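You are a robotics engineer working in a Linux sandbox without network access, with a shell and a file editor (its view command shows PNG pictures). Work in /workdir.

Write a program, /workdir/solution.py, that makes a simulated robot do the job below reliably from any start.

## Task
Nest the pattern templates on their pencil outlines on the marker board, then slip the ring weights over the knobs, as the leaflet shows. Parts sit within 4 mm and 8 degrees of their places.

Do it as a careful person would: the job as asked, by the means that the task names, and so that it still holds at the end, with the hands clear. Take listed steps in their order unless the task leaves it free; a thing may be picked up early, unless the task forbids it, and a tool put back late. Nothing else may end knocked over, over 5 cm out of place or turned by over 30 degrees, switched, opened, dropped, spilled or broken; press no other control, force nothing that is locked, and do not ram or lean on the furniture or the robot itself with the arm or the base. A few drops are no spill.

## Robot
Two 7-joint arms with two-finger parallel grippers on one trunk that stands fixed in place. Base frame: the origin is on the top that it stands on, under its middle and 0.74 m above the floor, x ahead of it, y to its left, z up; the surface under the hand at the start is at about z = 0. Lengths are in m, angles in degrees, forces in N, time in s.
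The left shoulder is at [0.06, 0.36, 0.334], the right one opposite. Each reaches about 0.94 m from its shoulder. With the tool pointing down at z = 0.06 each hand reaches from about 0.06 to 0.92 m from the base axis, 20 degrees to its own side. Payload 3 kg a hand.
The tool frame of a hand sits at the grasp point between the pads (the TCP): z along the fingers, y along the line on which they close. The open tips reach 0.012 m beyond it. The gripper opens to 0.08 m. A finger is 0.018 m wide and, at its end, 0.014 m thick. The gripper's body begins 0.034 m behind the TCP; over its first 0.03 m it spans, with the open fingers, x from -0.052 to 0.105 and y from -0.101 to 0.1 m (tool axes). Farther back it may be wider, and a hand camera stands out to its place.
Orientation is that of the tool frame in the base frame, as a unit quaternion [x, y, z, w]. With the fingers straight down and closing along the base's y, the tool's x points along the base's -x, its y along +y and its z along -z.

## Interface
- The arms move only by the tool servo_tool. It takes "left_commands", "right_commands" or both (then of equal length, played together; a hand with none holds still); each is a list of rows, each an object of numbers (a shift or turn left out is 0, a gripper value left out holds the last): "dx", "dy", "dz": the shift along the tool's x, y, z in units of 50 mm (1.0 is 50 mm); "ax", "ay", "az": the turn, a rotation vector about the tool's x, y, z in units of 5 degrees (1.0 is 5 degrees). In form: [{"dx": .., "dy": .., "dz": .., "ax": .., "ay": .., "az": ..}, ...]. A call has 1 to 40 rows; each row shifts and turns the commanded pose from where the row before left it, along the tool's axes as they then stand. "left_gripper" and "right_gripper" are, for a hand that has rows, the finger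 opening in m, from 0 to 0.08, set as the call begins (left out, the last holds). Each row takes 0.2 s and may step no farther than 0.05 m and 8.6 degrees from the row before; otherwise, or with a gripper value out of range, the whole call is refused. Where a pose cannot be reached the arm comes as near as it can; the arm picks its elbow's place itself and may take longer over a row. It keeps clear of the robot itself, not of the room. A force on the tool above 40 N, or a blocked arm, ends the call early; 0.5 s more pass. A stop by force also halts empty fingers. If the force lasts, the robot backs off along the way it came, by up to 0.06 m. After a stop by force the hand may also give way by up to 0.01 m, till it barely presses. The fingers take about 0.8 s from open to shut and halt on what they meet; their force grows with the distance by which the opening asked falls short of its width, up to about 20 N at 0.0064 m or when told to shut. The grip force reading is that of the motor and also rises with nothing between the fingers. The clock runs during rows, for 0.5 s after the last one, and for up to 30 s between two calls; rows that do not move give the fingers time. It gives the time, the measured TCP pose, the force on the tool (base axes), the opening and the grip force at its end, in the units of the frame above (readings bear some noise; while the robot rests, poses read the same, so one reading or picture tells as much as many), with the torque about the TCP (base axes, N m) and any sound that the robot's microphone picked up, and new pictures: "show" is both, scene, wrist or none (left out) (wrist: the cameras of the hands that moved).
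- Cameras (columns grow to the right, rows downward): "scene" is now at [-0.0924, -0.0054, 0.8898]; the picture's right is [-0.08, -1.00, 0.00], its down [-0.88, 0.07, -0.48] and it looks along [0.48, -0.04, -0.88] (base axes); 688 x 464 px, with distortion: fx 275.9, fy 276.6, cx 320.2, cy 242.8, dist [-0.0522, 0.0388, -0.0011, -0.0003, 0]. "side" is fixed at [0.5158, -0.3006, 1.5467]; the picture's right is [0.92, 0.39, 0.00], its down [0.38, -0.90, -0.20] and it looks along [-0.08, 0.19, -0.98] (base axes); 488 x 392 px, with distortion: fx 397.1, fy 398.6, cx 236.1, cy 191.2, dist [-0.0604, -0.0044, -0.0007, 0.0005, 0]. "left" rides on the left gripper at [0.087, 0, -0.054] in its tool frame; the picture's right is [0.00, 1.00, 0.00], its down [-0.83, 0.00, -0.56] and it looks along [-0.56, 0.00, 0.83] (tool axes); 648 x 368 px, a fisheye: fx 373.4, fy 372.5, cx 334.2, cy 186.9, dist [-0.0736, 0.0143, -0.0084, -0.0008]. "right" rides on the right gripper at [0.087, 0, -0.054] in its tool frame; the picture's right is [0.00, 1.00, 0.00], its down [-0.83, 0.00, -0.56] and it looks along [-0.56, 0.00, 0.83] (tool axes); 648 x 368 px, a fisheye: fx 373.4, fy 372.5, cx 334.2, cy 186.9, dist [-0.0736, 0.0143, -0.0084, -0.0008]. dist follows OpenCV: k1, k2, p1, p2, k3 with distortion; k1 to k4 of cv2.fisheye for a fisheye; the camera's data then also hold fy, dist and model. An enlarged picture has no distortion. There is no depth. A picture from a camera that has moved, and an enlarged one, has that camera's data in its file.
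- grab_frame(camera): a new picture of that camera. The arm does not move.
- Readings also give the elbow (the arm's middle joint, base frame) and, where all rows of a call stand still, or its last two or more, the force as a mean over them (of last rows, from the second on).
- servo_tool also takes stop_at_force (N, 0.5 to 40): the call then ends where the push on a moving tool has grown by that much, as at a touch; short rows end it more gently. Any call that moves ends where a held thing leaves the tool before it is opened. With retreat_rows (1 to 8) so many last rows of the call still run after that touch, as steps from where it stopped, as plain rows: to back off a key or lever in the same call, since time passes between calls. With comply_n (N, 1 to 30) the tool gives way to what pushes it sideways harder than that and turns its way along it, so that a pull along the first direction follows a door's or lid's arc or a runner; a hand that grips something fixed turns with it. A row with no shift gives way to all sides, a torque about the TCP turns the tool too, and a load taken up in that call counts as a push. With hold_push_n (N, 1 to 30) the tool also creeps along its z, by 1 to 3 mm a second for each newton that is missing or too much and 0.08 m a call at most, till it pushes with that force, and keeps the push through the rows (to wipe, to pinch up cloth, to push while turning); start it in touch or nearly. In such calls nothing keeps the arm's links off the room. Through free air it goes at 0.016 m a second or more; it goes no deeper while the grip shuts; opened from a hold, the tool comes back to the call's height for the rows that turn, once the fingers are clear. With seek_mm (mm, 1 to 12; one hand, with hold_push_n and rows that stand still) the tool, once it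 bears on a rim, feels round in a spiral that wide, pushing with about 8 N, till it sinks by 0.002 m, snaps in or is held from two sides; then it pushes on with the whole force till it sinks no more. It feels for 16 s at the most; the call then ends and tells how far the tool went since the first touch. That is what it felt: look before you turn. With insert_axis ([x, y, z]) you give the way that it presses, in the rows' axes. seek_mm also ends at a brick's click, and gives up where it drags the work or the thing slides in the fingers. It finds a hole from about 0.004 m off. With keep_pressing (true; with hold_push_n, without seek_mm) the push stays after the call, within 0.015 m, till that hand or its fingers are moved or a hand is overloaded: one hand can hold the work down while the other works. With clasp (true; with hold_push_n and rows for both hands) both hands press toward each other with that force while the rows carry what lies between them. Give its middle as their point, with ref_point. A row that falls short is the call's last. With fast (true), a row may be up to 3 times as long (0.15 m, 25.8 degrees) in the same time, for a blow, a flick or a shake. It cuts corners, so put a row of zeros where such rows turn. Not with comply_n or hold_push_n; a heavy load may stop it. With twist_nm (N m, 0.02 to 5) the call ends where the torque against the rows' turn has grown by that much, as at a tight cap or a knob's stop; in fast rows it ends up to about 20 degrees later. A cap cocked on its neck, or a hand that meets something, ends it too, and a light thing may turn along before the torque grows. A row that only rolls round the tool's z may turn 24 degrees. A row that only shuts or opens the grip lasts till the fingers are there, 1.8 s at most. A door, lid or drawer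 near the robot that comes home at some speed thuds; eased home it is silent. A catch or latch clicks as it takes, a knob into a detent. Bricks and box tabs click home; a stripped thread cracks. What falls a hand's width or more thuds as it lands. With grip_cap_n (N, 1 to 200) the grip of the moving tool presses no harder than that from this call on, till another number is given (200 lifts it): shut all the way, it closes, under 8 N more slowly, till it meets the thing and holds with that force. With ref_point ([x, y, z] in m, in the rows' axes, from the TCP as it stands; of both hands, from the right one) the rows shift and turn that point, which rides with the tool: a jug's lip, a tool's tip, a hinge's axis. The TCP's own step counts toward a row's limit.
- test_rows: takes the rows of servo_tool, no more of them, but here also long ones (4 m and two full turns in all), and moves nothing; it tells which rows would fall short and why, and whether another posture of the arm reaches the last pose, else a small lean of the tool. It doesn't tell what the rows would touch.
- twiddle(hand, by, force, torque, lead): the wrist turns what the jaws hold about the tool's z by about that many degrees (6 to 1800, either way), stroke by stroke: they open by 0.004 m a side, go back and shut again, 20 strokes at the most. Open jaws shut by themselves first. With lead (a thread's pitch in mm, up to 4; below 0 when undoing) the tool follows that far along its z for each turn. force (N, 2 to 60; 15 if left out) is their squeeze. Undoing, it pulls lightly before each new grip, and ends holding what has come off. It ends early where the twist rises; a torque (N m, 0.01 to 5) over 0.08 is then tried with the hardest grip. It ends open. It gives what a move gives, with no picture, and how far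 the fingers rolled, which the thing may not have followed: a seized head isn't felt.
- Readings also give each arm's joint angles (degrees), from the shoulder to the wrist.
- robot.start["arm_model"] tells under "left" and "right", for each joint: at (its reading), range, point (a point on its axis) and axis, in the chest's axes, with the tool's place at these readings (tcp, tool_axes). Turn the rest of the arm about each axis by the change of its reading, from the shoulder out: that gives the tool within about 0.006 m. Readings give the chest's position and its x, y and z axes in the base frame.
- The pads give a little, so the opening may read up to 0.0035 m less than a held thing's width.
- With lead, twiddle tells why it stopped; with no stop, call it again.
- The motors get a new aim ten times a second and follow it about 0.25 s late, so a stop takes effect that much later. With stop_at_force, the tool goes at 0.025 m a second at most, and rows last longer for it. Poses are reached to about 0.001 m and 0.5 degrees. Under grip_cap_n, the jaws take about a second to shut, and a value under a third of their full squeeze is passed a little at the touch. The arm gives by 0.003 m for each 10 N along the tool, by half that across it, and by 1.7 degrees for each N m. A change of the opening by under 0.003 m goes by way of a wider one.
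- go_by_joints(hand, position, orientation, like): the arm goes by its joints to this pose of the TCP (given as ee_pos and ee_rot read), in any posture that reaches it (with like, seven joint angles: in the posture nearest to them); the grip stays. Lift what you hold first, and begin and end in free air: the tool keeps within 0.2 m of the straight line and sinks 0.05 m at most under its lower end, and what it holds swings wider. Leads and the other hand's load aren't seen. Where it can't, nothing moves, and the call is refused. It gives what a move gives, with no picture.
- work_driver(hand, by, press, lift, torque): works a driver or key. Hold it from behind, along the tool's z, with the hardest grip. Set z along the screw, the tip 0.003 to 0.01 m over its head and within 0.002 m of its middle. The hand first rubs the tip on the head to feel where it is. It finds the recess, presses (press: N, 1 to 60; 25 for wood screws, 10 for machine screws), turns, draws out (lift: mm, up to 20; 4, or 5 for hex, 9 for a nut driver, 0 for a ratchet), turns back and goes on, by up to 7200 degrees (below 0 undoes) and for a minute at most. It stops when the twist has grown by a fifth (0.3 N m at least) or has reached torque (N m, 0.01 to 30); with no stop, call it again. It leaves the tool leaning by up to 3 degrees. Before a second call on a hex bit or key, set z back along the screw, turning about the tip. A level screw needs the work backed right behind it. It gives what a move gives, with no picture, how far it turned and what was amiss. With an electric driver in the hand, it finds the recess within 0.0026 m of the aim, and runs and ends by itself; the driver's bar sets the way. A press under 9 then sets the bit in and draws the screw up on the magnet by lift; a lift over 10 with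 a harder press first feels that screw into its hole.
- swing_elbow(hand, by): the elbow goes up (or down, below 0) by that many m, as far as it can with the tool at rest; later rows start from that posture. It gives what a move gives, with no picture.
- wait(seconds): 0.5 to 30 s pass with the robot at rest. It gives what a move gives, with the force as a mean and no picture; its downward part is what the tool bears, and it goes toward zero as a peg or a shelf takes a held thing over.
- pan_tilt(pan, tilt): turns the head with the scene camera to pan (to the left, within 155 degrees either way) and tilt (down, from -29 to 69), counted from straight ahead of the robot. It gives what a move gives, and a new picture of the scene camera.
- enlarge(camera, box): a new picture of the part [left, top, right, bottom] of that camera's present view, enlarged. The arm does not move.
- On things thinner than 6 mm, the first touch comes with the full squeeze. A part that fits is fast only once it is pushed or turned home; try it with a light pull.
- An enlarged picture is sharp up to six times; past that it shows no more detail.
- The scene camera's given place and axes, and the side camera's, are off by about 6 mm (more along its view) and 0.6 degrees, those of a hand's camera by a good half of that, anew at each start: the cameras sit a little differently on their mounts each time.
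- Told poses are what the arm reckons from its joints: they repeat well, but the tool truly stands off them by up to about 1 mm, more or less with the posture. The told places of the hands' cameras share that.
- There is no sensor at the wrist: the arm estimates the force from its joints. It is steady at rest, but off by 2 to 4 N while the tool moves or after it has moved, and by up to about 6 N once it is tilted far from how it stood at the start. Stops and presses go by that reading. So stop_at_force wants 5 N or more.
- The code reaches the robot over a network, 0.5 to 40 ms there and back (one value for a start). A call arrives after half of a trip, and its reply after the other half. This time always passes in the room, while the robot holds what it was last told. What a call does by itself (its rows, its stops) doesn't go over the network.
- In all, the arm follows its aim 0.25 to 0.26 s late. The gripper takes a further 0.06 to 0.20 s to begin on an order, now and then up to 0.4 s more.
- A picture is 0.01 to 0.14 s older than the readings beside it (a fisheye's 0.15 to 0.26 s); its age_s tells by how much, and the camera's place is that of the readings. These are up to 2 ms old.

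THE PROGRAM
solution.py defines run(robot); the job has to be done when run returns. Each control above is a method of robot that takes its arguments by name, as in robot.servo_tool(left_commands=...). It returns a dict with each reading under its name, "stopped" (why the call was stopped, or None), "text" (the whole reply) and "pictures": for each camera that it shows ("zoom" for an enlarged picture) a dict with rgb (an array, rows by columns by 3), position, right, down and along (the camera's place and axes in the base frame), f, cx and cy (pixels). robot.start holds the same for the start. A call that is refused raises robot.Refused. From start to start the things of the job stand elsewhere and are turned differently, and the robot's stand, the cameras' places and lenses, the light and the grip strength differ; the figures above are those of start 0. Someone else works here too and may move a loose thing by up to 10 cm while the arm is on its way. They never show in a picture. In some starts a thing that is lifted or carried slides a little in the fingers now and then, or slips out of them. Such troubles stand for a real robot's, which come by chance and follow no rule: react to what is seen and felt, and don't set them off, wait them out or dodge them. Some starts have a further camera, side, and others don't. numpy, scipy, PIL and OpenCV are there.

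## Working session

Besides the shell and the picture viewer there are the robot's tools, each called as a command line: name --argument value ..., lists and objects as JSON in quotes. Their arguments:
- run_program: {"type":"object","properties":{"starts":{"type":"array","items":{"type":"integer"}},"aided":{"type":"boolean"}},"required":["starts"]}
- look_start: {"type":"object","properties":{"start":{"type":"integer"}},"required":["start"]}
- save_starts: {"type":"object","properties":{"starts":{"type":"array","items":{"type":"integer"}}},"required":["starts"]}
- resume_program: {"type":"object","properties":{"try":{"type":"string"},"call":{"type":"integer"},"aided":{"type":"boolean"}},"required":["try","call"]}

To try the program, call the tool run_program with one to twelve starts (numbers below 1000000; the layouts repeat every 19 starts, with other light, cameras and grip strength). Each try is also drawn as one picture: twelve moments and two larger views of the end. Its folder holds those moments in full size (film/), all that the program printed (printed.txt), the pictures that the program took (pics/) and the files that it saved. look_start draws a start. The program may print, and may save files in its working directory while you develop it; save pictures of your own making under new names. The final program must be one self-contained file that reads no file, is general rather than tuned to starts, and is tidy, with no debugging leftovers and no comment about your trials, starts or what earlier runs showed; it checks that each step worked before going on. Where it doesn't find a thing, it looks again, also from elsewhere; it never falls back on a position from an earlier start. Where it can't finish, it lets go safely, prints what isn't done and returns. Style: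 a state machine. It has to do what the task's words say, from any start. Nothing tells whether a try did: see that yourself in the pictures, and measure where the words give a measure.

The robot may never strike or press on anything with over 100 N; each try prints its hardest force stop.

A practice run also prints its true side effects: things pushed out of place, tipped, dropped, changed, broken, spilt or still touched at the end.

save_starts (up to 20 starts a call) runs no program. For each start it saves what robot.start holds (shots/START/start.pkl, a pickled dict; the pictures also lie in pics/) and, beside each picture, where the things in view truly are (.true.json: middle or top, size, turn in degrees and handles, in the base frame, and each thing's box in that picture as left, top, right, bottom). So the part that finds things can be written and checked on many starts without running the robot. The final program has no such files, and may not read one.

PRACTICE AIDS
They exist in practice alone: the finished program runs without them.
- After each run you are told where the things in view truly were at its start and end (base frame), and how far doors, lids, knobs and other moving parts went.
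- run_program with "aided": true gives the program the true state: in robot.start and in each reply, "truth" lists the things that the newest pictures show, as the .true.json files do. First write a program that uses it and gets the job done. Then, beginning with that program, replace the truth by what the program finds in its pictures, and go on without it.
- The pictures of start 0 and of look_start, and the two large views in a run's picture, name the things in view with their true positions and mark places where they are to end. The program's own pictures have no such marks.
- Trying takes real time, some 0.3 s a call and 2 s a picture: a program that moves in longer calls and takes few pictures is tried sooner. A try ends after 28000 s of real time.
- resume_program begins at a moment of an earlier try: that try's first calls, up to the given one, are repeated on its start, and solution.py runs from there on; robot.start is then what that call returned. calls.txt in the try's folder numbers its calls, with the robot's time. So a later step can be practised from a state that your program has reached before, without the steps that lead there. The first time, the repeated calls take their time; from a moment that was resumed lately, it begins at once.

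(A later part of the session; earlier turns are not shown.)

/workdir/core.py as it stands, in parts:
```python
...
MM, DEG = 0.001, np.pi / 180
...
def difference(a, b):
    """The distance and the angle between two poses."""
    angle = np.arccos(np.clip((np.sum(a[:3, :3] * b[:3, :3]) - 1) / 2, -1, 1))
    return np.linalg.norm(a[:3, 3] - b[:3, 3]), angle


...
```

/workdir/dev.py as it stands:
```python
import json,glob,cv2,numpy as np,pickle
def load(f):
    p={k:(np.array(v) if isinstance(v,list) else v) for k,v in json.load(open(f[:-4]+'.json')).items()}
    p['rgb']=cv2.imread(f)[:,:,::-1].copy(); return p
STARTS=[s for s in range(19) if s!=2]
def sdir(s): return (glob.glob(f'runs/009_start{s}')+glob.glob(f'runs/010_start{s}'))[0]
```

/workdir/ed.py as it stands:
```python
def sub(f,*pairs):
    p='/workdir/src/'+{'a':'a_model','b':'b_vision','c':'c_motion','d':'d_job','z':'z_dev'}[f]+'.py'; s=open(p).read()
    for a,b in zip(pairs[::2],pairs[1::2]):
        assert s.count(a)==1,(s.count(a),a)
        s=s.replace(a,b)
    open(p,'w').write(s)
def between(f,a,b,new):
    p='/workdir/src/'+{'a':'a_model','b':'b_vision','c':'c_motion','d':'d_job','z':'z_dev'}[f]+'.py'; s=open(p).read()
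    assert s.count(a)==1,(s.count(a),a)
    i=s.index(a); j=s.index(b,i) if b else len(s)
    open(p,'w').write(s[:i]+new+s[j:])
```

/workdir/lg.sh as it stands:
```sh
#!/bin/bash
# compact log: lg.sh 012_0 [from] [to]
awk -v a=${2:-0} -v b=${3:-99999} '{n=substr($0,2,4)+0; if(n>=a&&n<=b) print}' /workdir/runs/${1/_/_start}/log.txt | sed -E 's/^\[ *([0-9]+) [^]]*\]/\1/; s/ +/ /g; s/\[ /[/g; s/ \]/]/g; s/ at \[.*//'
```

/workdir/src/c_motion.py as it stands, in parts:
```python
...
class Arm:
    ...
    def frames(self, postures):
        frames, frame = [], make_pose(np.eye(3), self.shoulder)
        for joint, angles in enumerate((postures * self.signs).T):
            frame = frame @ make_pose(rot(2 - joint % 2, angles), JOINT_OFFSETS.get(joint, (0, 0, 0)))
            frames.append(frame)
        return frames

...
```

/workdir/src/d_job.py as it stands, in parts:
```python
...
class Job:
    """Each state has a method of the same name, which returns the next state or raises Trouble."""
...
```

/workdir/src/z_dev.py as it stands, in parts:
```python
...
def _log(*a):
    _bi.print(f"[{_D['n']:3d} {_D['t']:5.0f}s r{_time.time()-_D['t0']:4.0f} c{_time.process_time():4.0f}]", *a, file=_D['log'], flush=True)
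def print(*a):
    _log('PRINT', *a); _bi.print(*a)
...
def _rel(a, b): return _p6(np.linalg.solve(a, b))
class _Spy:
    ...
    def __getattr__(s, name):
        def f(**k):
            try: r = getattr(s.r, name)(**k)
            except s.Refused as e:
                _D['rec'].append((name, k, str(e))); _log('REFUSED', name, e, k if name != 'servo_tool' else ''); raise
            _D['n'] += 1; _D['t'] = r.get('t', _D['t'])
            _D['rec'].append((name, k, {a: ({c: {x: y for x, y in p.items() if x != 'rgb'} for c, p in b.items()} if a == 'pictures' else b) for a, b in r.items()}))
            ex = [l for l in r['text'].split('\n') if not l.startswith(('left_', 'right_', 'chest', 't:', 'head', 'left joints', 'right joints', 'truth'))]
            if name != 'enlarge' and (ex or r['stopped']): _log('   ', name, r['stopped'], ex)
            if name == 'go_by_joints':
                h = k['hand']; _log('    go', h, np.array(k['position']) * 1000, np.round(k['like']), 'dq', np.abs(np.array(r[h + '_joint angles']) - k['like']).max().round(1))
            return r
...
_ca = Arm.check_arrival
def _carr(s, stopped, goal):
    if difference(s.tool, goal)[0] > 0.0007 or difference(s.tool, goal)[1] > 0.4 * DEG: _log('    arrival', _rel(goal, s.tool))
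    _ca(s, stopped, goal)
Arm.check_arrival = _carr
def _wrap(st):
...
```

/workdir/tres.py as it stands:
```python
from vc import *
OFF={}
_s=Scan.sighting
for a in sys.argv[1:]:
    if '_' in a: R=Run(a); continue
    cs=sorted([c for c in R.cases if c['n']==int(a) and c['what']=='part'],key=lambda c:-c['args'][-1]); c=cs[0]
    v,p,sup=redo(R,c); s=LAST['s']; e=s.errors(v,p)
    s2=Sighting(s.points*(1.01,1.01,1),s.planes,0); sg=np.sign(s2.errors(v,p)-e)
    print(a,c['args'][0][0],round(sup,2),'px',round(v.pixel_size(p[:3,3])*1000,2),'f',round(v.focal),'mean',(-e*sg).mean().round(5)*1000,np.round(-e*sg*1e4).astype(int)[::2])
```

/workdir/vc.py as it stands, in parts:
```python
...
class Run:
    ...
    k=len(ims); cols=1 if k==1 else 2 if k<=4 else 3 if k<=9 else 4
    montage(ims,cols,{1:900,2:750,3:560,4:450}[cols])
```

```bash
cd /workdir; ./lg.sh 013_1 78 | grep -v "recognise\|^[0-9]* [A-Z_]*$" | cut -c1-260 | tail -62
```

```text
114 board v114 sup 0.79 d [-0.14 0.27 -0.35] [0.1 -0.02 -0.05]
114 LOAD vs goal [-0.18 -0.03 -0.] [-0.02 -0.06 0.52] misfit 0.78 w 13.1 F 2.6
116 arrival [-9.12 -0.07 43.25] [-0. 0. -0.]
118 board v118 sup 0.88 d [0.28 0.22 -0.23] [0.04 0.03 -0.04]
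118 SEAT pocket flap [1.0] [-0.24 0.04 0.] [0. 0. 0.32] misfit 0.58
118 PLAN vent gusset right cost 0.44 lean 12 from [559.59 -492.99 0.] to [303.24 36.8] slot [-14. 25. -1. 125. -0. 42. -2.]
120 go left [379.35 162.88 345.04] [24. -17. 8. 133. -0. 85. -6.] dq 1.0
120 arrival [-201.86 -320.21 212.94] [-18.63 1.75 60.22]
121 go left [379.7 292. 439.27] [3. -28. 6. 128. 5. 101. 7.] dq 0.3
121 arrival [-33.29 -128.7 88.41] [-12.67 3.69 34.89]
123 go right [559.59 -492.99 73.65] [-14. 25. -1. 125. -0. 42. -2.] dq 0.6
123 arrival [252.89 -17.22 -319.86] [2.77 9.17 -12.64]
125 measure v125 vent gusset [0.95, 0.0] d [-0.53 0.22 0.] [0. 0. 0.03]
126 arrival [10.21 -0.08 -51.96] [0.02 0.02 -0.17]
128 arrival [-11.04 -0.01 51.84] [-0. 0. -0.]
129 go right [492.08 -409.89 92.57] [9. 13. -14. 142. 0. 37. -15.] dq 1.3
129 arrival [-54.61 -93.58 8.22] [-4.71 0.97 22.49]
130 go right [303.28 36.84 73.7] [53. 19. 4. 135. 0. 37. 7.] dq 1.7
130 arrival [221.99 -430.54 27.34] [-7.76 2.85 39.34]
132 load v132 sup 0.95 d [0.09 -0.12 0.] [-0. 0. 0.05] 
132 board v132 sup 0.93 d [-1.08 -0.15 -0.14] [0.06 -0.09 0.06]
132 LOAD vs goal [-1.6 -1.36 44.59] [-0.14 -0.24 0.06] misfit 2.04 w 9.2 F -1.2
135 load v135 sup 0.95 d [0.04 0.06 0.] [-0. 0. 0.51] 
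135 board v135 sup 0.97 d [0.82 -0.27 -0.1] [0.05 -0.06 -0.18]
135 LOAD vs goal [0.74 -0.88 0.] [-0.12 -0.24 0.77] misfit 1.34 w 9.2 F 4.0
136 arrival [-1.02 0. 4.89] [-0. 0. -0.]
139 load v139 sup 0.95 d [-0.43 0.08 0.] [0. -0. -0.53] 
139 board v139 sup 0.97 d [0.07 -0.22 -0.14] [0.05 -0.08 -0.06]
139 LOAD vs goal [0.3 0.13 0.] [-0.1 -0.21 -0.19] misfit 0.40 w 9.2 F 5.5
141 arrival [-9.12 0.05 43.25] [-0. 0. -0.]
143 board v143 sup 0.87 d [-0.06 0.61 -0.14] [0.08 -0.1 0.19]
143 SEAT vent gusset [0.94] [0.06 0.3 0.] [-0. -0. -0.52] misfit 0.47
143 PLAN vent gusset right cost 3.98 lean 12 from [137.09 -607.88 0.] to [303.26 -216.64] slot [-5. 19. -69. 157. -141. -12. 19.]
145 go right [516.26 -132.96 151.8] [39. 14. -11. 129. -9. 47. 1.] dq 3.3
145 arrival [67.97 270.31 54.24] [-5.15 0.31 -15.58]
146 go right [293.49 -489.43 85.77] [25. -11. -60. 171. -33. 29. 1.] dq 3.0
146 arrival [-183.08 368.22 -106.95] [14.8 0.01 -36.81]
147 go right [137.09 -607.88 73.65] [-5. 19. -69. 157. -141. -12. 19.] dq 7.8
147 arrival [-184.48 -43.56 -51.43] [-9.41 4.67 52.14]
149 measure v149 vent gusset [0.93, 0.0] d [1.06 -0.63 -0.] [0. 0. 0.35]
150 arrival [10.16 0.58 -52.28] [0.14 -0.24 0.33]
152 arrival [-11.08 0.03 51.83] [-0. 0. 0.]
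153 go right [174.21 -557.57 90.06] [-6. 6. -72. 164. -137. -14. 9.] dq 0.6
153 arrival [63.33 -1.87 16.37] [-5.85 12.73 -0.83]
153 REFUSED go_by_joints it found no way there; nothing moved {'hand': 'right', 'position': [0.3684083558779875, -0.3922748251926524, 0.0880625431789333], 'like': [8.703855319060434, -2.0416744565783502, -14.32319015981206, 165.81247610910066, -21.711711647474
153 PRINT CARRY: it found no way there; nothing moved
155 REFUSED go_by_joints it found no way there; nothing moved {'hand': 'right', 'position': [0.41249209405538556, -0.4605438148799358, 0.07782904222779696], 'like': [-27.896936783874157, 5.894057997820252, 7.040492048700609, 162.2418046527522, -31.231551978846
155 PRINT CARRY: it found no way there; nothing moved
157 REFUSED go_by_joints it found no way there; nothing moved {'hand': 'right', 'position': [0.44178892929111974, -0.5763162205240544, 0.08848325302593416], 'like': [-16.597647195294567, 11.349649801317648, -12.191439567268903, 149.11010921471416, -10.39056602
157 PRINT CARRY: it found no way there; nothing moved
159 REFUSED go_by_joints it found no way there; nothing moved {'hand': 'right', 'position': [0.5012604029717487, -0.5342753884194513, 0.08791207188009639], 'like': [-13.471737243032575, 15.192297797383715, -7.459383092491372, 142.6075022130926, -10.40401763597
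159 PRINT CARRY: it found no way there; nothing moved
160 servo_tool stopped in row 6 (right hand): the arm was blocked (arm near the robot's body); the commanded pose is now the measured one ['stops so far: 1', "stopped in row 6 (right hand): the arm was blocked (arm near the robot's body); the commanded pose is
161 servo_tool None ['stops so far: 1']
162 go_by_joints None ['stops so far: 1']
162 go right [413.74 -555.73 148.25] [-36. -3. 8. 155. -10. 30. 26.] dq 5.2
162 arrival [167.76 -163.3 86.] [5.71 -6.49 -96.11]
163 go_by_joints None ['stops so far: 1']
163 go right [382.53 -468. 439.27] [-15. -26. -0. 127. -6. 99. -15.] dq 0.8
163 arrival [-133.63 -87.4 260.59] [-9.46 -15.44 47.1]
164 servo_tool None ['stops so far: 1']
164 PRINT Not done: vent gusset (step 3), diamond gusset (step 3), pocket flap (step 4), pocket flap (step 4), zip guard (step 5), cuff (step 5), sleeve tab (step 6), placket (step 6), ring weight (step 7), ring weight (step 7), ring weight (step 7), ring weig
```

```bash
cd /workdir && python3 - <<'E'
from ed import *
between('z','def _carr(','Arm.check_arrival = _carr','''def _carr(s, reply, goal):
    _ca(s, reply, goal)
    if difference(s.tool, goal)[0] > 0.001 or difference(s.tool, goal)[1] > 0.6 * DEG: _log('    arrival', _rel(goal, s.tool))
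''')
sub('z',"'right joints', 'truth'))]","'right joints', 'truth', 'stops so', 'stopped'))]","k if name != 'servo_tool' else '')","*((np.array(k['position']) * 1000, np.round(k['like'])) if 'like' in k else ()))")
E
./lg.sh 013_7 78 | grep -v "recognise\|^[0-9]* [A-Z_]*$\|arrival\| board v\| load v" | cut -c1-200 | tail -62; echo;  ./lg.sh 013_3 140 | grep -v "recognise\|^[0-9]* [A-Z_]*$\|arrival" | cut -c1-200 | head -70
```

```text
120 LOAD vs goal [-0.58 0.62 0.] [-0.06 -0. -0.26] misfit 1.09 w 13.0 F 5.6
124 SEAT pocket flap [1.0] [-0.27 0.42 0.] [-0. 0. -0.16] misfit 0.67
124 PLAN vent gusset right cost 1.94 lean 22 from [523.88 -371.55 0.] to [288.56 294.29] slot [7. 22. -5. 130. -12. 48. -20.]
126 go left [328.05 121.02 74.24] [42. 8. -1. 154. 11. 33. 18.] dq 2.3
127 go left [379.7 540. 439.27] [-35. -23. 9. 124. -6. 97. -27.] dq 0.7
129 go right [523.88 -371.55 74.64] [7. 22. -5. 130. -12. 48. -20.] dq 0.1
131 measure v131 vent gusset [0.91, 0.06] d [0.59 0.67 0.] [-0. -0. 0.15]
135 go right [274.95 62.25 110.92] [54. 20. 8. 126. -0. 57. 7.] dq 0.9
136 go right [288.6 294.28 75.1] [41. 58. 36. 78. -13. 63. 64.] dq 1.4
138 LOAD vs goal [0.56 0.31 44.37] [-0.15 -0.17 0.04] misfit 0.67 w 9.0 F 0.6
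141 LOAD vs goal [0.37 0.75 -0.] [-0.12 -0.11 -0.14] misfit 0.88 w 9.0 F 6.0
145 LOAD vs goal [0.4 -0.22 -0.] [-0.13 -0.13 -0.32] misfit 0.61 w 9.0 F 2.9
149 SEAT vent gusset [0.91] [0.2 -0.14 0.] [-0. -0. -0.03] misfit 0.26
149 PLAN vent gusset left cost 0.88 lean 12 from [201.52 -184.81 6.] to [280.84 40.27] slot [50. 30. 23. 123. 1. 31. 79.]
151 go right [379.7 -220. 439.27] [24. -25. -4. 126. 6. 99. 21.] dq 1.4
153 go left [479.29 401.16 421.6] [-21. -18. 15. 123. 0. 86. -23.] dq 0.2
154 go left [297.83 -93.8 83.22] [36. 24. 23. 129. 5. 37. 80.] dq 1.3
155 go left [201.52 -184.81 73.65] [50. 30. 23. 123. 1. 31. 79.] dq 0.6
157 measure v157 vent gusset [0.92, 0.0] d [-0.68 -0.57 0.] [0. -0. 0.28]
161 go left [238.92 -75.1 74.] [61. 19. 5. 136. 11. 35. 30.] dq 0.8
162 go left [281.71 39.68 73.9] [61. 11. -6. 150. 11. 31. 13.] dq 1.1
164 LOAD vs goal [0.34 0.78 44.02] [0.1 0. -0.06] misfit 0.85 w 9.3 F -0.2
165 servo_tool stopped in row 14 (left hand): the force on the tool changed by as much as was asked; the commanded pose now lies on the row's line, as far along as the tool got ["stopped in row 14 (le
167 LOAD vs goal [0.51 0.87 -0.] [0.1 0. -0.07] misfit 1.03 w 9.3 F 0.1
171 LOAD vs goal [-0.11 0.27 -0.] [0.03 0.03 -0.07] misfit 0.31 w 9.3 F 4.0
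175 SEAT vent gusset [0.92] [0.15 -0.35 0.] [0. -0. -0.02] misfit 0.39
175 PLAN diamond gusset left cost 2.37 lean 32 from [110.25 -66.08 0.] to [284.33 167.93] slot [52. 18. 22. 141. 36. 41. 37.]
177 go left [110.25 -66.08 75.25] [52. 18. 22. 141. 36. 41. 37.] dq 0.5
179 measure v179 diamond gusset [1.0] d [-0.19 0.75 -0.] [-0. -0. -0.02]
183 go left [257.7 73.82 101.77] [54. 10. 4. 144. -9. 58. -6.] dq 3.6
184 go left [284.13 168.27 75.] [50. 8. -5. 154. -11. 49. -8.] dq 0.8
186 LOAD vs goal [-0.29 0.23 44.63] [-0.18 0.1 -0.14] misfit 0.43 w 13.0 F -0.4
189 LOAD vs goal [0.25 0.7 0.] [-0.04 0.04 -0.03] misfit 0.76 w 13.0 F 6.4
193 LOAD vs goal [0.68 0.39 -0.] [-0. 0.01 0.04] misfit 0.80 w 13.0 F 3.1
197 SEAT diamond gusset [1.0] [0.22 0.02 -0.] [0. 0. -0.22] misfit 0.32
197 PLAN pocket flap left cost 2.54 lean 32 from [225.68 570.9 6.] to [317.34 234.89] slot [-38. 5. -9. 158. -11. 48. -7.]
199 go left [225.68 570.9 75.25] [-38. 5. -9. 158. -11. 48. -7.] dq 3.8
201 measure v201 pocket flap [1.0, 0.46] d [-0.49 -0.58 -0.] [0. -0. 0.04]
205 go left [318.36 235.36 75.4] [34. 5. -16. 159. 34. 45. 15.] dq 4.7
207 LOAD vs goal [-0.8 -0.24 43.81] [0.13 0. 0.27] misfit 1.05 w 13.0 F 0.5
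210 LOAD vs goal [-0.51 0.12 -0.] [0.1 -0.06 0.3] misfit 0.81 w 13.0 F 5.1
214 LOAD vs goal [-0.68 0.15 -0.] [0.1 -0.07 0.28] misfit 0.96 w 13.0 F 5.3
218 LOAD vs goal [-0.61 0.07 -0.] [0.1 -0.08 0.28] misfit 0.86 w 13.0 F 4.7
222 SEAT pocket flap [1.0] [-0.02 0.15 0.] [0. -0. 0.38] misfit 0.64
222 PLAN pocket flap left cost 4.66 lean 0 from [87.78 539.16 0.] to [313.16 97.49] slot [-130. 8. 64. 167. 142. -12. 55.]
224 go left [267.07 521.22 107.56] [-26. -8. -24. 167. 32. 45. 26.] dq 0.8
225 go left [87.78 539.16 72.] [-130. 8. 64. 167. 142. -12. 55.] dq 4.6
227 measure v227 pocket flap [1.0, 0.5] d [-1.49 -0.58 -0.] [0. 0. 0.08]
231 go left [173.83 586.11 82.9] [-116. 2. 65. 164. 141. -3. 45.] dq 1.2
231 REFUSED go_by_joints it found no way there; nothing moved {'hand': 'left', 'position': [0.3844199263950939, 0.5478948977400222, 0.08540216299020773], 'like': [-26.82165113537195, 4.726798222052167
231 PRINT CARRY: it found no way there; nothing moved
234 go left [184.98 558.51 103.13] [-94. -3. 59. 166. 139. -11. 46.] dq 11.2
234 REFUSED go_by_joints it found no way there; nothing moved {'hand': 'left', 'position': [0.5341095960692928, 0.6465870173109811, 0.07189975459479664], 'like': [-31.49001548328886, 26.43120512170752
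234 PRINT CARRY: it found no way there; nothing moved
236 REFUSED go_by_joints it found no way there; nothing moved {'hand': 'left', 'position': [0.53069680428159, 0.6515492011914434, 0.0718997545947965], 'like': [-31.91620362112362, 26.40179811718401, 0
236 PRINT CARRY: it found no way there; nothing moved
238 REFUSED go_by_joints it found no way there; nothing moved {'hand': 'left', 'position': [0.5330132913571228, 0.6362350146447235, 0.0718997545947965], 'like': [-30.445977827857778, 25.72996655948604
238 PRINT CARRY: it found no way there; nothing moved
239 servo_tool stopped in row 27 (left hand): the force on the tool changed by as much as was asked; the commanded pose now lies on the row's line, as far along as the tool got ["stopped in row 27 (le
242 go left [344.65 377.38 103.5] [-53. -16. 55. 171. 57. 31. -10.] dq 3.6
243 go left [388.48 540. 439.27] [-34. -21. 9. 123. -6. 97. -26.] dq 1.3
244 PRINT Not done: pocket flap (step 4), zip guard (step 5), cuff (step 5), sleeve tab (step 6), placket (step 6), ring weight (step 7), ring weight (step 7), ring weight (step 7), ring weight (step 

140 load v140 sup 0.96 d [-0.25 0.57 0.01] [0.01 -0. -0.38] 
140 board v140 sup 0.97 d [-0.02 0.33 0.03] [-0.01 -0.01 0.01]
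140 LOAD vs goal [-0.44 0.52 2.63] [0.25 0. -0.34] misfit 0.77 w 9.1 F 1.2
143 load v143 sup 0.96 d [-0.13 0.26 0.69] [0.16 0.14 0.7] ROUGH
143 board v143 sup 0.89 d [-0.06 -0.09 -0.1] [0.01 -0.06 -0.]
143 LOAD vs goal [-1.12 1.02 14.58] [0.44 0.05 0.35] misfit 1.67 w 9.1 F 0.0
146 load v146 sup 0.96 d [-0.39 0.44 0.01] [0.01 -0. -0.57] 
146 board v146 sup 0.97 d [0.52 -0.11 0.05] [0.08 -0. 0.13]
146 LOAD vs goal [-0.7 0.9 0.] [-0.07 0.07 -1.27] misfit 1.47 w 9.1 F 4.7
147 PRINT SET_DOWN: the vent gusset does not go into its place
151 go right [398.44 -362.78 94.4] [3. -2. -4. 168. 0. 11. -2.] dq 6.7
152 go right [567.36 -481.43 72.93] [-13. 22. -0. 134. -0. 21. 5.] dq 0.5
154 load v154 sup 0.96 d [0.37 -0.48 0.02] [0. -0. -0.09] 
154 LOAD vs goal [0.23 -0.86 52.7] [-0.1 -0.04 -0.21] misfit 0.95 w 9.1 F 0.2
157 load v157 sup 0.96 d [-0.16 0.09 0.] [0. -0. -0.18] 
157 LOAD vs goal [-0.11 0.02 0.] [-0.04 -0.04 -0.38] misfit 0.28 w 9.1 F 5.8
160 go right [494.8 -432.61 73.59] [-5. 15. -4. 144. 4. 28. -2.] dq 0.4
161 go right [360.09 -75.43 228.88] [43. 3. 0. 129. -0. 78. 0.] dq 5.0
164 board v164 sup 0.90 d [-0.5 0.57 -0.51] [-0.04 -0.03 -0.05]
164 SEAT pocket flap [1.0] [-0.4 0.49 -0.] [0. -0. 0.02] misfit 0.66
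164 SEAT pocket flap [1.0] [-0.47 0.05 0.] [0. 0. -0.17] misfit 0.58
164 PLAN vent gusset right cost 0.45 lean 12 from [567.54 -481.34 0.] to [292.63 35.72] slot [-7. 26. -5. 124. -0. 42. -12.]
166 go right [434.57 -355.1 217.6] [14. -3. -10. 138. -8. 74. -10.] dq 3.7
167 go right [567.54 -481.34 73.65] [-7. 26. -5. 124. -0. 42. -12.] dq 0.3
169 measure v169 vent gusset [0.95, 0.0] d [0.05 0.54 0.] [0. -0. -0.22]
173 go right [440.24 -274.66 87.02] [25. 8. -10. 151. -10. 31. -27.] dq 1.8
174 go right [292.61 35.48 73.1] [58. 19. 1. 136. 0. 37. 0.] dq 1.6
176 load v176 sup 0.94 d [-0.27 0.18 -0.01] [0. -0. -0.09] 
176 board v176 sup 0.81 d [-0.19 -0.12 -0.22] [0.08 -0.13 0.14]
176 LOAD vs goal [-1.12 -1.67 44.47] [-0.05 0.17 -0.26] misfit 2.00 w 9.5 F 1.0
179 load v179 sup 0.88 d [0.07 0. -0.01] [-0. 0. -0.05] 
179 board v179 sup 0.81 d [0.31 0.49 0.03] [0.01 -0.01 0.01]
179 LOAD vs goal [0.37 -1.03 -0.] [-0.21 0.24 -0.34] misfit 1.21 w 9.5 F 6.5
183 load v183 sup 0.94 d [-0.26 0.22 -0.01] [0. -0. -0.09] 
183 board v183 sup 0.82 d [0.32 -0.13 -0.01] [0.02 -0.03 0.03]
183 LOAD vs goal [0.19 -0.13 0.] [-0.19 0.22 -0.47] misfit 0.45 w 9.5 F 5.9
187 board v187 sup 0.86 d [-0.28 -0.49 -0.06] [0.06 -0.04 -0.27]
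187 SEAT vent gusset [0.95] [0.32 -0.3 0.] [-0. -0. 0.] misfit 0.45
188 go right [398.86 -183.03 235.48] [28. -21. -0. 156. -0. 44. -92.] dq 0.7
194 measure v194 ring weight [0.94] d [2.2 7.25 -3.] [-0. 0. 0.]
198 measure v198 ring weight [0.97] d [-0.69 9.46 -3.] [0. -0. -0.]
200 measure v200 ring weight [0.96] d [-4.75 5.92 -3.] [-0. -0. 0.]
201 go right [567.74 7.03 235.48] [36. 19. 0. 108. -0. 53. 96.] dq 0.2
205 measure v205 zip guard [0.98, 0.4] d [4.39 10.73 -3.] [0. 0. 5.38]
207 measure v207 vent gusset [0.94, 0.0] d [1.68 0.06 3.] [-0. 0. 6.76]
209 PLAN vent gusset right cost 1.71 lean 32 from [316.92 -519.08 6.] to [287.94 -218.2] slot [-41. 9. 8. 151. 0. 51. 3.]
211 go right [460.6 -252.2 191.14] [7. 8. 8. 129. -0. 75. 2.] dq 3.7
212 go right [316.92 -519.08 75.25] [-41. 9. 8. 151. 0. 51. 3.] dq 0.6
214 measure v214 vent gusset [0.95, 0.0] d [-0.98 2.32 0.] [0. -0. 0.41]
218 go right [288.48 -217.96 75.2] [20. 6. 11. 158. 0. 49. 2.] dq 3.0
220 load v220 sup 0.00 d [-0. 0. 0.] [0. 0. 0.] 
220 PRINT SET_DOWN: the vent gusset is not seen in the fingers
223 go right [434.61 -540.61 81.2] [-18. 21. -6. 130. -0. 61. -5.] dq 0.6
225 load v225 sup 0.00 d [-0. -0. -0.] [-0. 0. -0.] 
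225 PRINT SET_DOWN: the vent gusset is not seen in the fingers
228 go right [457.63 -536.98 81.2] [-31. 24. 6. 126. 0. 63. 5.] dq 1.3
230 load v230 sup 0.00 d [-0. -0. 0.] [-0. 0. -0.] 
230 PRINT SET_DOWN: the vent gusset is not seen in the fingers
233 go right [453.49 -513.28 81.2] [-19. 21. 1. 130. -11. 60. -10.] dq 0.4
235 load v235 sup 0.00 d [-0. 0. 0.] [0. 0. 0.] 
235 PRINT SET_DOWN: the vent gusset is not seen in the fingers
236 servo_tool stopped in row 20 (right hand): the force on the tool changed by as much as was asked; the commanded pose now lies on the row's line, as far along as the tool got ["stopped in row 20 (r
239 go right [358.77 -468. 439.27] [-18. -30. 1. 130. -5. 100. -17.] dq 0.3
240 PRINT Not done: vent gusset (step 3), diamond gusset (step 3), pocket flap (step 4), pocket flap (step 4), zip guard (step 5), cuff (step 5), sleeve tab (step 6), placket (step 6), ring weight (st
```

```bash
cd /workdir && ./lg.sh 013_3 44 139 | grep -v "^[0-9]* [A-Z_]*$\|arrival\| go \|recognise.*0\.[6-9]" | cut -c1-150 | grep -v "measure.*\[1.0" | tail -42; python3 vc.py 013_3 140 146 220 225
```

```text
62 measure v62 sleeve tab [0.97, 0.7] d [-0.49 -2.08 -3.] [-0. 0. 1.53]
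66 recognise v66 tan [456.5 -420.5] 1.00 ('placket', '[458. -368. 3.] [0. 0. -90.]')
70 measure v70 vent gusset [0.93, 0.0] d [0.66 -0.3 3.] [-0. -0. -1.08]
70 LOOSE 11 ['cuff', 'diam', 'plac', 'pock', 'pock', 'pock', 'pock', 'ring', 'slee', 'vent', 'zip ']
70 PLAN pocket flap right cost 0.55 lean 0 from [273.99 170.14 6.] to [263.75 -21.5] slot [68. 28. 0. 122. 0. 29. 29.]
81 load v81 sup 1.00 d [0.35 -0.1 -0.3] [0.04 0.01 -0.03] 
81 board v81 sup 0.81 d [1.06 -2.6 -0.16] [0.07 -0.05 0.02]
81 LOAD vs goal [1.34 -2.88 44.62] [-0.07 0.1 0.04] misfit 3.19 w 12.9 F -0.2
84 load v84 sup 1.00 d [-0.05 0.17 0.01] [0.03 -0.04 -0.29] 
84 board v84 sup 0.97 d [-0.02 0.34 0.01] [0.06 -0.04 -0.01]
84 LOAD vs goal [0.11 -0.33 -0.] [-0.04 -0.02 -0.2] misfit 0.61 w 12.9 F 6.5
88 board v88 sup 0.88 d [-0.22 -0.17 -0.3] [-0.03 -0.01 -0.07]
88 SEAT pocket flap [1.0] [0.12 -0.24 -0.] [0. -0. -0.16] misfit 0.47
88 PLAN pocket flap left cost 1.14 lean 12 from [360.68 169.04 6.] to [258.45 -159.13] slot [30. 7. 2. 156. 0. 29. 2.]
102 load v102 sup 0.98 d [0.13 0.24 -0.01] [-0.03 -0.02 0.07] 
102 board v102 sup 0.95 d [0.78 1.32 0.02] [0.06 -0. -0.38]
102 LOAD vs goal [0.28 1.32 43.96] [0.17 0.19 0.48] misfit 1.94 w 13.3 F 1.0
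105 load v105 sup 1.00 d [-0.1 -0.16 0.1] [-0. -0. -0.2] 
105 board v105 sup 0.93 d [0.13 0.07 -0.03] [0.14 0.11 0.06]
105 LOAD vs goal [-0.23 0.12 0.] [-0.03 0.01 -0.27] misfit 0.50 w 13.3 F 5.3
109 board v109 sup 0.90 d [-0.07 0.13 0.09] [0.02 0.02 -0.02]
109 SEAT pocket flap [0.96] [-0.36 0.03 0.] [0. -0. -0.14] misfit 0.45
109 PLAN vent gusset right cost 0.81 lean 0 from [426. -565.22 6.] to [294.68 35.27] slot [-29. 12. -0. 152. -0. 16. 88.]
116 measure v116 vent gusset [0.92, 0.0] d [-0.19 0. -0.] [0. 0. 0.02]
123 load v123 sup 0.96 d [0.11 0.25 -0.03] [0. -0. -0.42] 
123 board v123 sup 1.00 d [-0.9 -1.13 -0.11] [0.08 -0.07 0.53]
123 LOAD vs goal [-0.21 -1.83 44.12] [-0.13 -0.06 -1.17] misfit 2.06 w 9.1 F -0.1
126 load v126 sup 0.86 d [0.4 -1.37 0.04] [0. -0. -0.31] 
126 board v126 sup 1.00 d [0. -0.24 -0.09] [0.03 -0.05 -0.16]
126 LOAD vs goal [1.06 -2. -0.] [-0.14 -0.04 -0.32] misfit 2.38 w 9.1 F 6.1
128 servo_tool stopped in row 7 (right hand): the force on the tool changed by as much as was asked; the commanded pose now lies on the row's line, as
130 load v130 sup 0.81 d [1.23 -1.28 0.08] [0. -0. -0.37] 
130 board v130 sup 0.99 d [0.62 0.18 -0.16] [0.03 -0.08 -0.09]
130 LOAD vs goal [1.99 -1.07 0.] [-0.16 -0.08 -0.61] misfit 2.55 w 9.1 F 1.8
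132 servo_tool stopped in row 7 (right hand): the force on the tool changed by as much as was asked; the commanded pose now lies on the row's line, as
134 load v134 sup 0.92 d [-0.92 1.04 -2.16] [1.16 1. 0.24] 
134 board v134 sup 0.89 d [0.8 0.07 -0.08] [0.03 -0.03 0.03]
134 LOAD vs goal [0.27 0.65 1.74] [1.01 1.03 0.48] misfit 0.87 w 9.1 F 2.1
137 load v137 sup 0.96 d [-0.25 0.49 0.4] [0.45 0.38 -0.35] ROUGH
137 board v137 sup 0.96 d [-0.83 0.07 -0.12] [0.04 -0.07 0.04]
137 LOAD vs goal [-1.56 0.98 14.18] [1.44 1.36 0.1] misfit 1.87 w 9.1 F -1.0
138 servo_tool stopped in row 9 (right hand): the force on the tool changed by as much as was asked; the commanded pose now lies on the row's line, as
140 load 0.96 24 25 [291.95  35.35  11.45   0.25   0.01  88.66]Traceback (most recent call last):
  File "/workdir/vc.py", line 60, in <module>
    im=draw(v,p,im,outl=Part(KN[c['args'][0][0]],p).plate() if c['what']!='board' else None)
  File "/workdir/vc.py", line 34, in draw
    cv2.circle(im,tuple(np.round(u*16).astype(int)),28,(0,255,0) if abs(x)<max(.0005,v.pixel_size(pose[:3,3])) else (0,0,255),-1,cv2.LINE_AA,4)
                                                                                     ~~~~~~~~~~~~^^^^^^^^^^^^
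TypeError: 'numpy.float64' object is not callable
```

View /tmp/a.png

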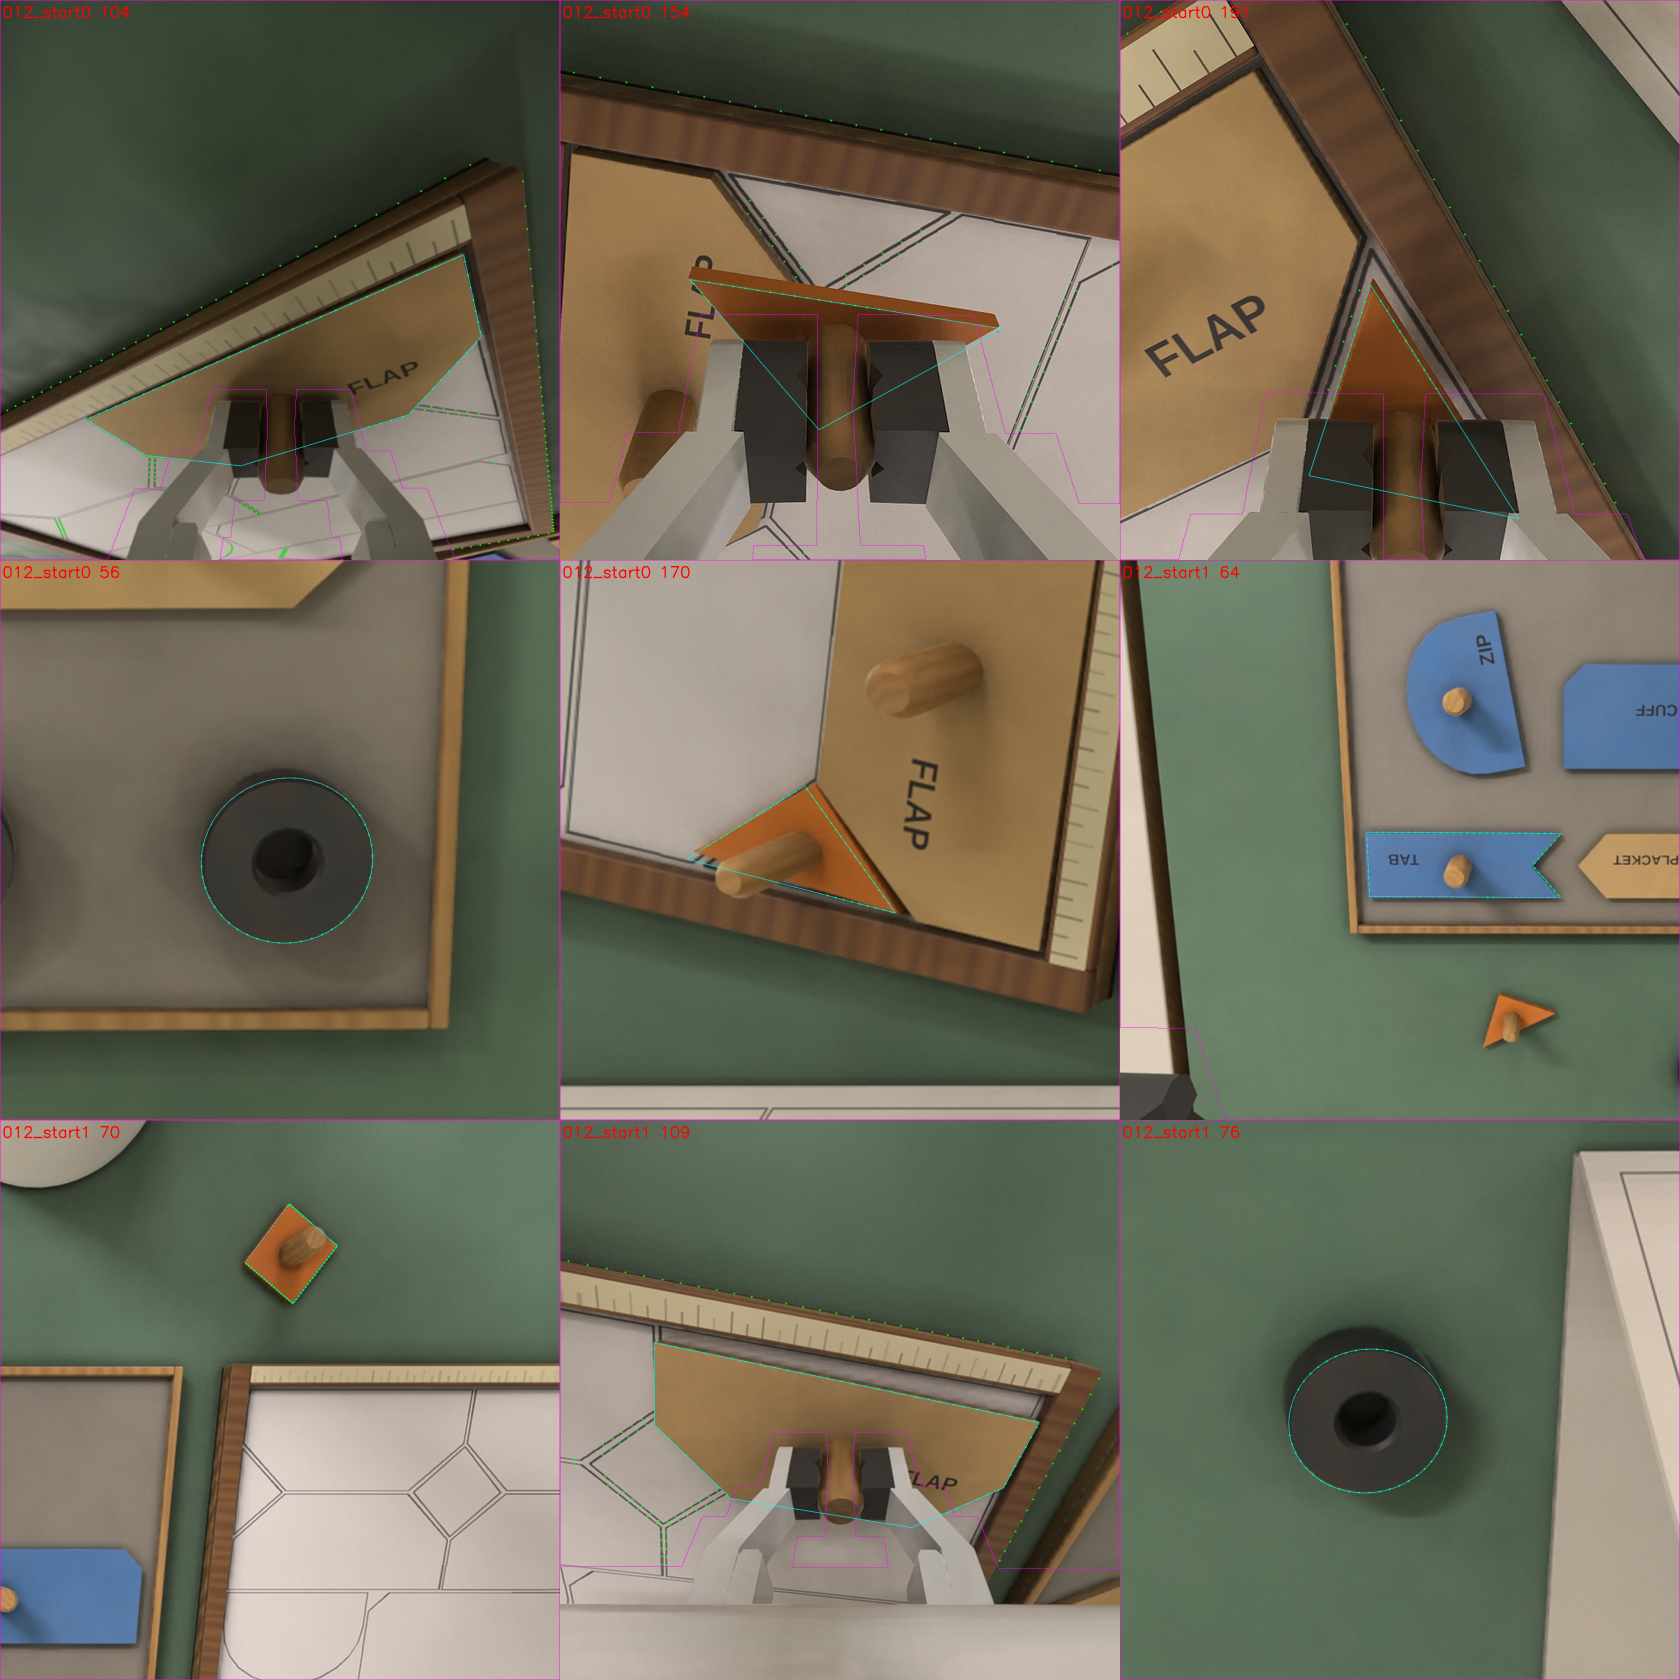

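```bash
cd /workdir && sed -i 's/v.pixel_size(pose\[:3,3\])/1.2*v.pixel_size/; s/max(.0005/max(.0006/; s/{1:900,2:750,3:560,4:450}/{1:800,2:600,3:480,4:400}/' vc.py && sed -i 's/v.pixel_size(p\[:3,3\])/v.pixel_size/' tres.py && rm /tmp/a.png && python3 vc.py 013_3 123 126 130 134 146 220
```

```text
123 load 0.96 23 24 [294.14  35.57  52.57  -0.21   0.01  88.  ]
123 board 1.0 81 81 [342.56 -92.    -0.11   0.08  -0.07 -90.82]
126 load 0.86 20 22 [293.99  36.64   9.02  -0.17   0.01  88.7 ]
126 board 0.99 74 75 [342.21 -91.93  -0.09   0.03  -0.05 -90.98]
130 load 0.81 14 17 [293.63  37.38   8.55  -0.19   0.    88.32]
130 board 0.99 74 75 [342.25 -92.47  -0.16   0.03  -0.08 -91.08]
134 load 0.92 24 24 [291.76  35.09  10.36   0.98   1.06  89.43]
134 board 0.89 70 71 [342.08 -93.12  -0.08   0.03  -0.03 -91.05]
146 load 0.96 24 25 [291.67  35.14   8.06  -0.15   0.07  87.85]
146 board 0.97 73 75 [341.95 -92.53   0.05   0.08  -0.   -90.88]
220 load 0.0 0 17 [ 287.99 -218.34   52.9     0.08   -0.26  -90.94]
```

View /tmp/a.png

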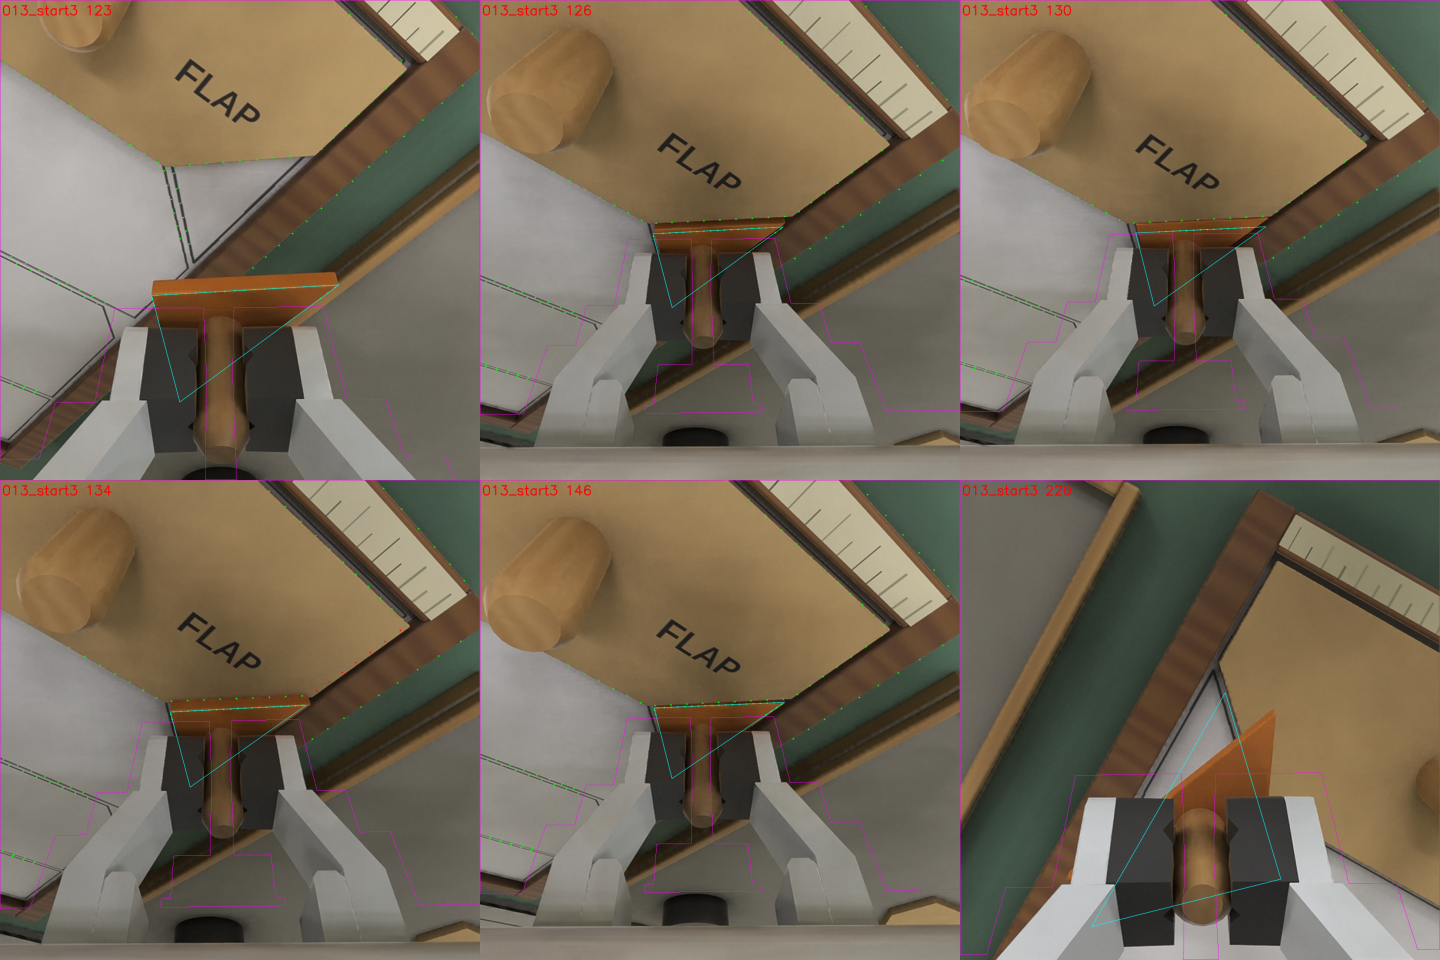

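```bash
cd /workdir && python3 - <<'E'
from vc import *
class F: pass
for d in ('013_1','013_7'):
    R=Run(d); f=F(); f.start=R.start; J=Job(f); n=0; last=R.start
    for name,k,r in R.rec:
        if name=='go_by_joints':
            A=J.arms[k['hand']=='right']; a=np.radians(last[A.side+'_joint angles']); b=np.radians(k['like'] if isinstance(r,str) else r[A.side+'_joint angles'])
            T=A.frames(np.linspace(a,b,30))[-1]
            tilt=np.degrees(np.arccos(np.clip(T[:,2,:3]@T[0,2,:3],-1,1)))
            sw=np.linalg.norm(T[:,:3,3]-np.linspace(*T[[0,-1],:3,3],30),axis=1).max()
            if isinstance(r,str) or (last[A.side+'_gripper_width']<.016) or abs(a[4])>2:
                print(n,'REF' if isinstance(r,str) else 'ok ',round(last[A.side+'_gripper_width']*1000),np.degrees(a).round().astype(int),np.degrees(b).round().astype(int),f'tilt {tilt.max():.0f} {tilt[-1]:.0f} z {T[0,2,3]*1000:.0f} {T[:,2,3].min()*1000:.0f} {T[:,2,3].max()*1000:.0f} sw {sw*1000:.0f}')
        if not isinstance(r,str):
            n+=1
            if name!='enlarge': last=r
            if d=='013_1' and n in(150,152,159,160): print(n,r['t'],r['right_joint angles'],r['right_ee_pos'],r['right_force'])
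    print(R.start['arm_model']['left']['range'])
E
```

```text
84 ok  13 [ 64  26   9 126  13  34  54] [ 63  12  -6 149  21  29  28] tilt 1 0 z 73 71 73 sw 12
104 ok  13 [ 12   5 -11 160   0  27  -4] [ 63  30   6 116 -13  45 -21] tilt 1 0 z 74 74 76 sw 103
128 ok  9 [-13  25  -1 125   0  42  -2] [  7  13 -13 142   0  37 -15] tilt 1 0 z 73 73 93 sw 3
129 ok  9 [  7  13 -13 142   0  37 -15] [ 52  19   6 135  -1  37   8] tilt 1 0 z 93 74 93 sw 70
150 213.4 [-45.6, 19.9, -30.1, 155.9, -136.7, 0.1, 12.6] [0.1371, -0.6093, 0.0202] [0.5, -0.1, 0.1]
152 216.7 [-4.0, 19.4, -71.8, 158.1, -135.1, -12.1, 12.1] [0.1372, -0.6088, 0.0731] [0.6, -0.6, 0.3]
152 ok  9 [  -4   19  -72  158 -135  -12   12] [  -5    6  -73  164 -137  -14    9] tilt 14 14 z 73 73 90 sw 1
153 REF 9 [  -5    6  -73  164 -137  -14    9] [  9  -2 -14 166 -22  26 -27] tilt 14 14 z 90 87 90 sw 92
155 REF 9 [  -5    6  -73  164 -137  -14    9] [-28   6   7 162 -31   9 -10] tilt 7 0 z 90 78 90 sw 58
157 REF 9 [  -5    6  -73  164 -137  -14    9] [-17  11 -12 149 -10  19  10] tilt 13 0 z 90 88 97 sw 82
159 228.0 [-5.2, 5.7, -72.7, 163.8, -136.7, -14.1, 9.3] [0.1742, -0.5575, 0.0902] [1.5, -1.2, -0.2]
159 REF 9 [  -5    6  -73  164 -137  -14    9] [-13  15  -7 143 -10  22   7] tilt 15 0 z 90 88 98 sw 103
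160 230.5 [-30.1, 5.7, -51.1, 166.1, -125.4, -10.9, -5.6] [0.1747, -0.5581, 0.0772] [1.6, -0.3, 0.4]
161 ok  20 [ -30    6  -51  166 -125  -11   -6] [-31  -3   3 155 -11  30  26] tilt 12 0 z 77 77 148 sw 86
[[-164.0, 164.0], [-99.0, 99.0], [-164.0, 164.0], [6.0, 174.0], [-164.0, 164.0], [-33.0, 179.0], [-209.0, 119.0]]
85 ok  13 [ -3   7  -8 155 -23  37 -22] [ 31  -4   1 171   0  35  -1] tilt 1 0 z 74 74 75 sw 31
102 ok  13 [-13   6 -22 157 -23  35 -24] [ 46   6   4 157  22  37  18] tilt 3 0 z 75 72 75 sw 97
134 ok  9 [  6  22  -5 130 -12  48 -20] [ 53  20   9 126   0  56   7] tilt 1 0 z 75 75 111 sw 71
135 ok  9 [ 53  20   9 126   0  56   7] [ 42  57  34  79 -11  63  63] tilt 3 0 z 111 75 111 sw 19
160 ok  9 [ 51  30  22 123   2  32  78] [ 60  19   5 136  10  35  30] tilt 1 0 z 74 70 74 sw 4
161 ok  9 [ 60  19   5 136  10  35  30] [ 62  11  -7 150  11  31  13] tilt 1 0 z 74 74 74 sw 5
182 ok  13 [ 52  18  22 141  36  41  37] [ 50  10   8 144 -10  58  -6] tilt 4 0 z 75 75 102 sw 10
183 ok  13 [ 50  10   8 144 -10  58  -6] [ 49   8  -4 154 -11  49  -8] tilt 0 0 z 102 75 102 sw 5
204 ok  13 [-37   5 -10 158 -11  48  -7] [ 29   5 -12 159  34  45  16] tilt 2 0 z 76 74 76 sw 54
230 ok  13 [-123    7   54  166  149  -11   45] [-115    2   64  164  141   -3   45] tilt 13 13 z 72 72 83 sw 7
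231 REF 13 [-115    2   64  164  141   -3   45] [-27   5  -3 160   0  15 -75] tilt 23 13 z 83 83 92 sw 68
233 ok  13 [-116    2   64  164  141   -3   45] [-105   -3   68  165  144  -11   38] tilt 12 12 z 83 83 103 sw 1
234 REF 13 [-105   -3   68  165  144  -11   38] [-31  26   0 126   0  28  49] tilt 16 12 z 103 72 124 sw 103
236 REF 13 [-105   -3   68  165  144  -11   38] [-32  26   0 126   0  28  28] tilt 15 12 z 103 72 124 sw 102
238 REF 13 [-105   -3   68  165  144  -11   38] [-30  26   0 127   0  28  29] tilt 14 12 z 103 72 123 sw 101
241 ok  24 [-126  -11  101  172  117    0   78] [-49 -15  52 171  55  30  -9] tilt 2 0 z 84 84 104 sw 53
[[-164.0, 164.0], [-99.0, 99.0], [-164.0, 164.0], [6.0, 174.0], [-164.0, 164.0], [-33.0, 179.0], [-209.0, 119.0]]
```

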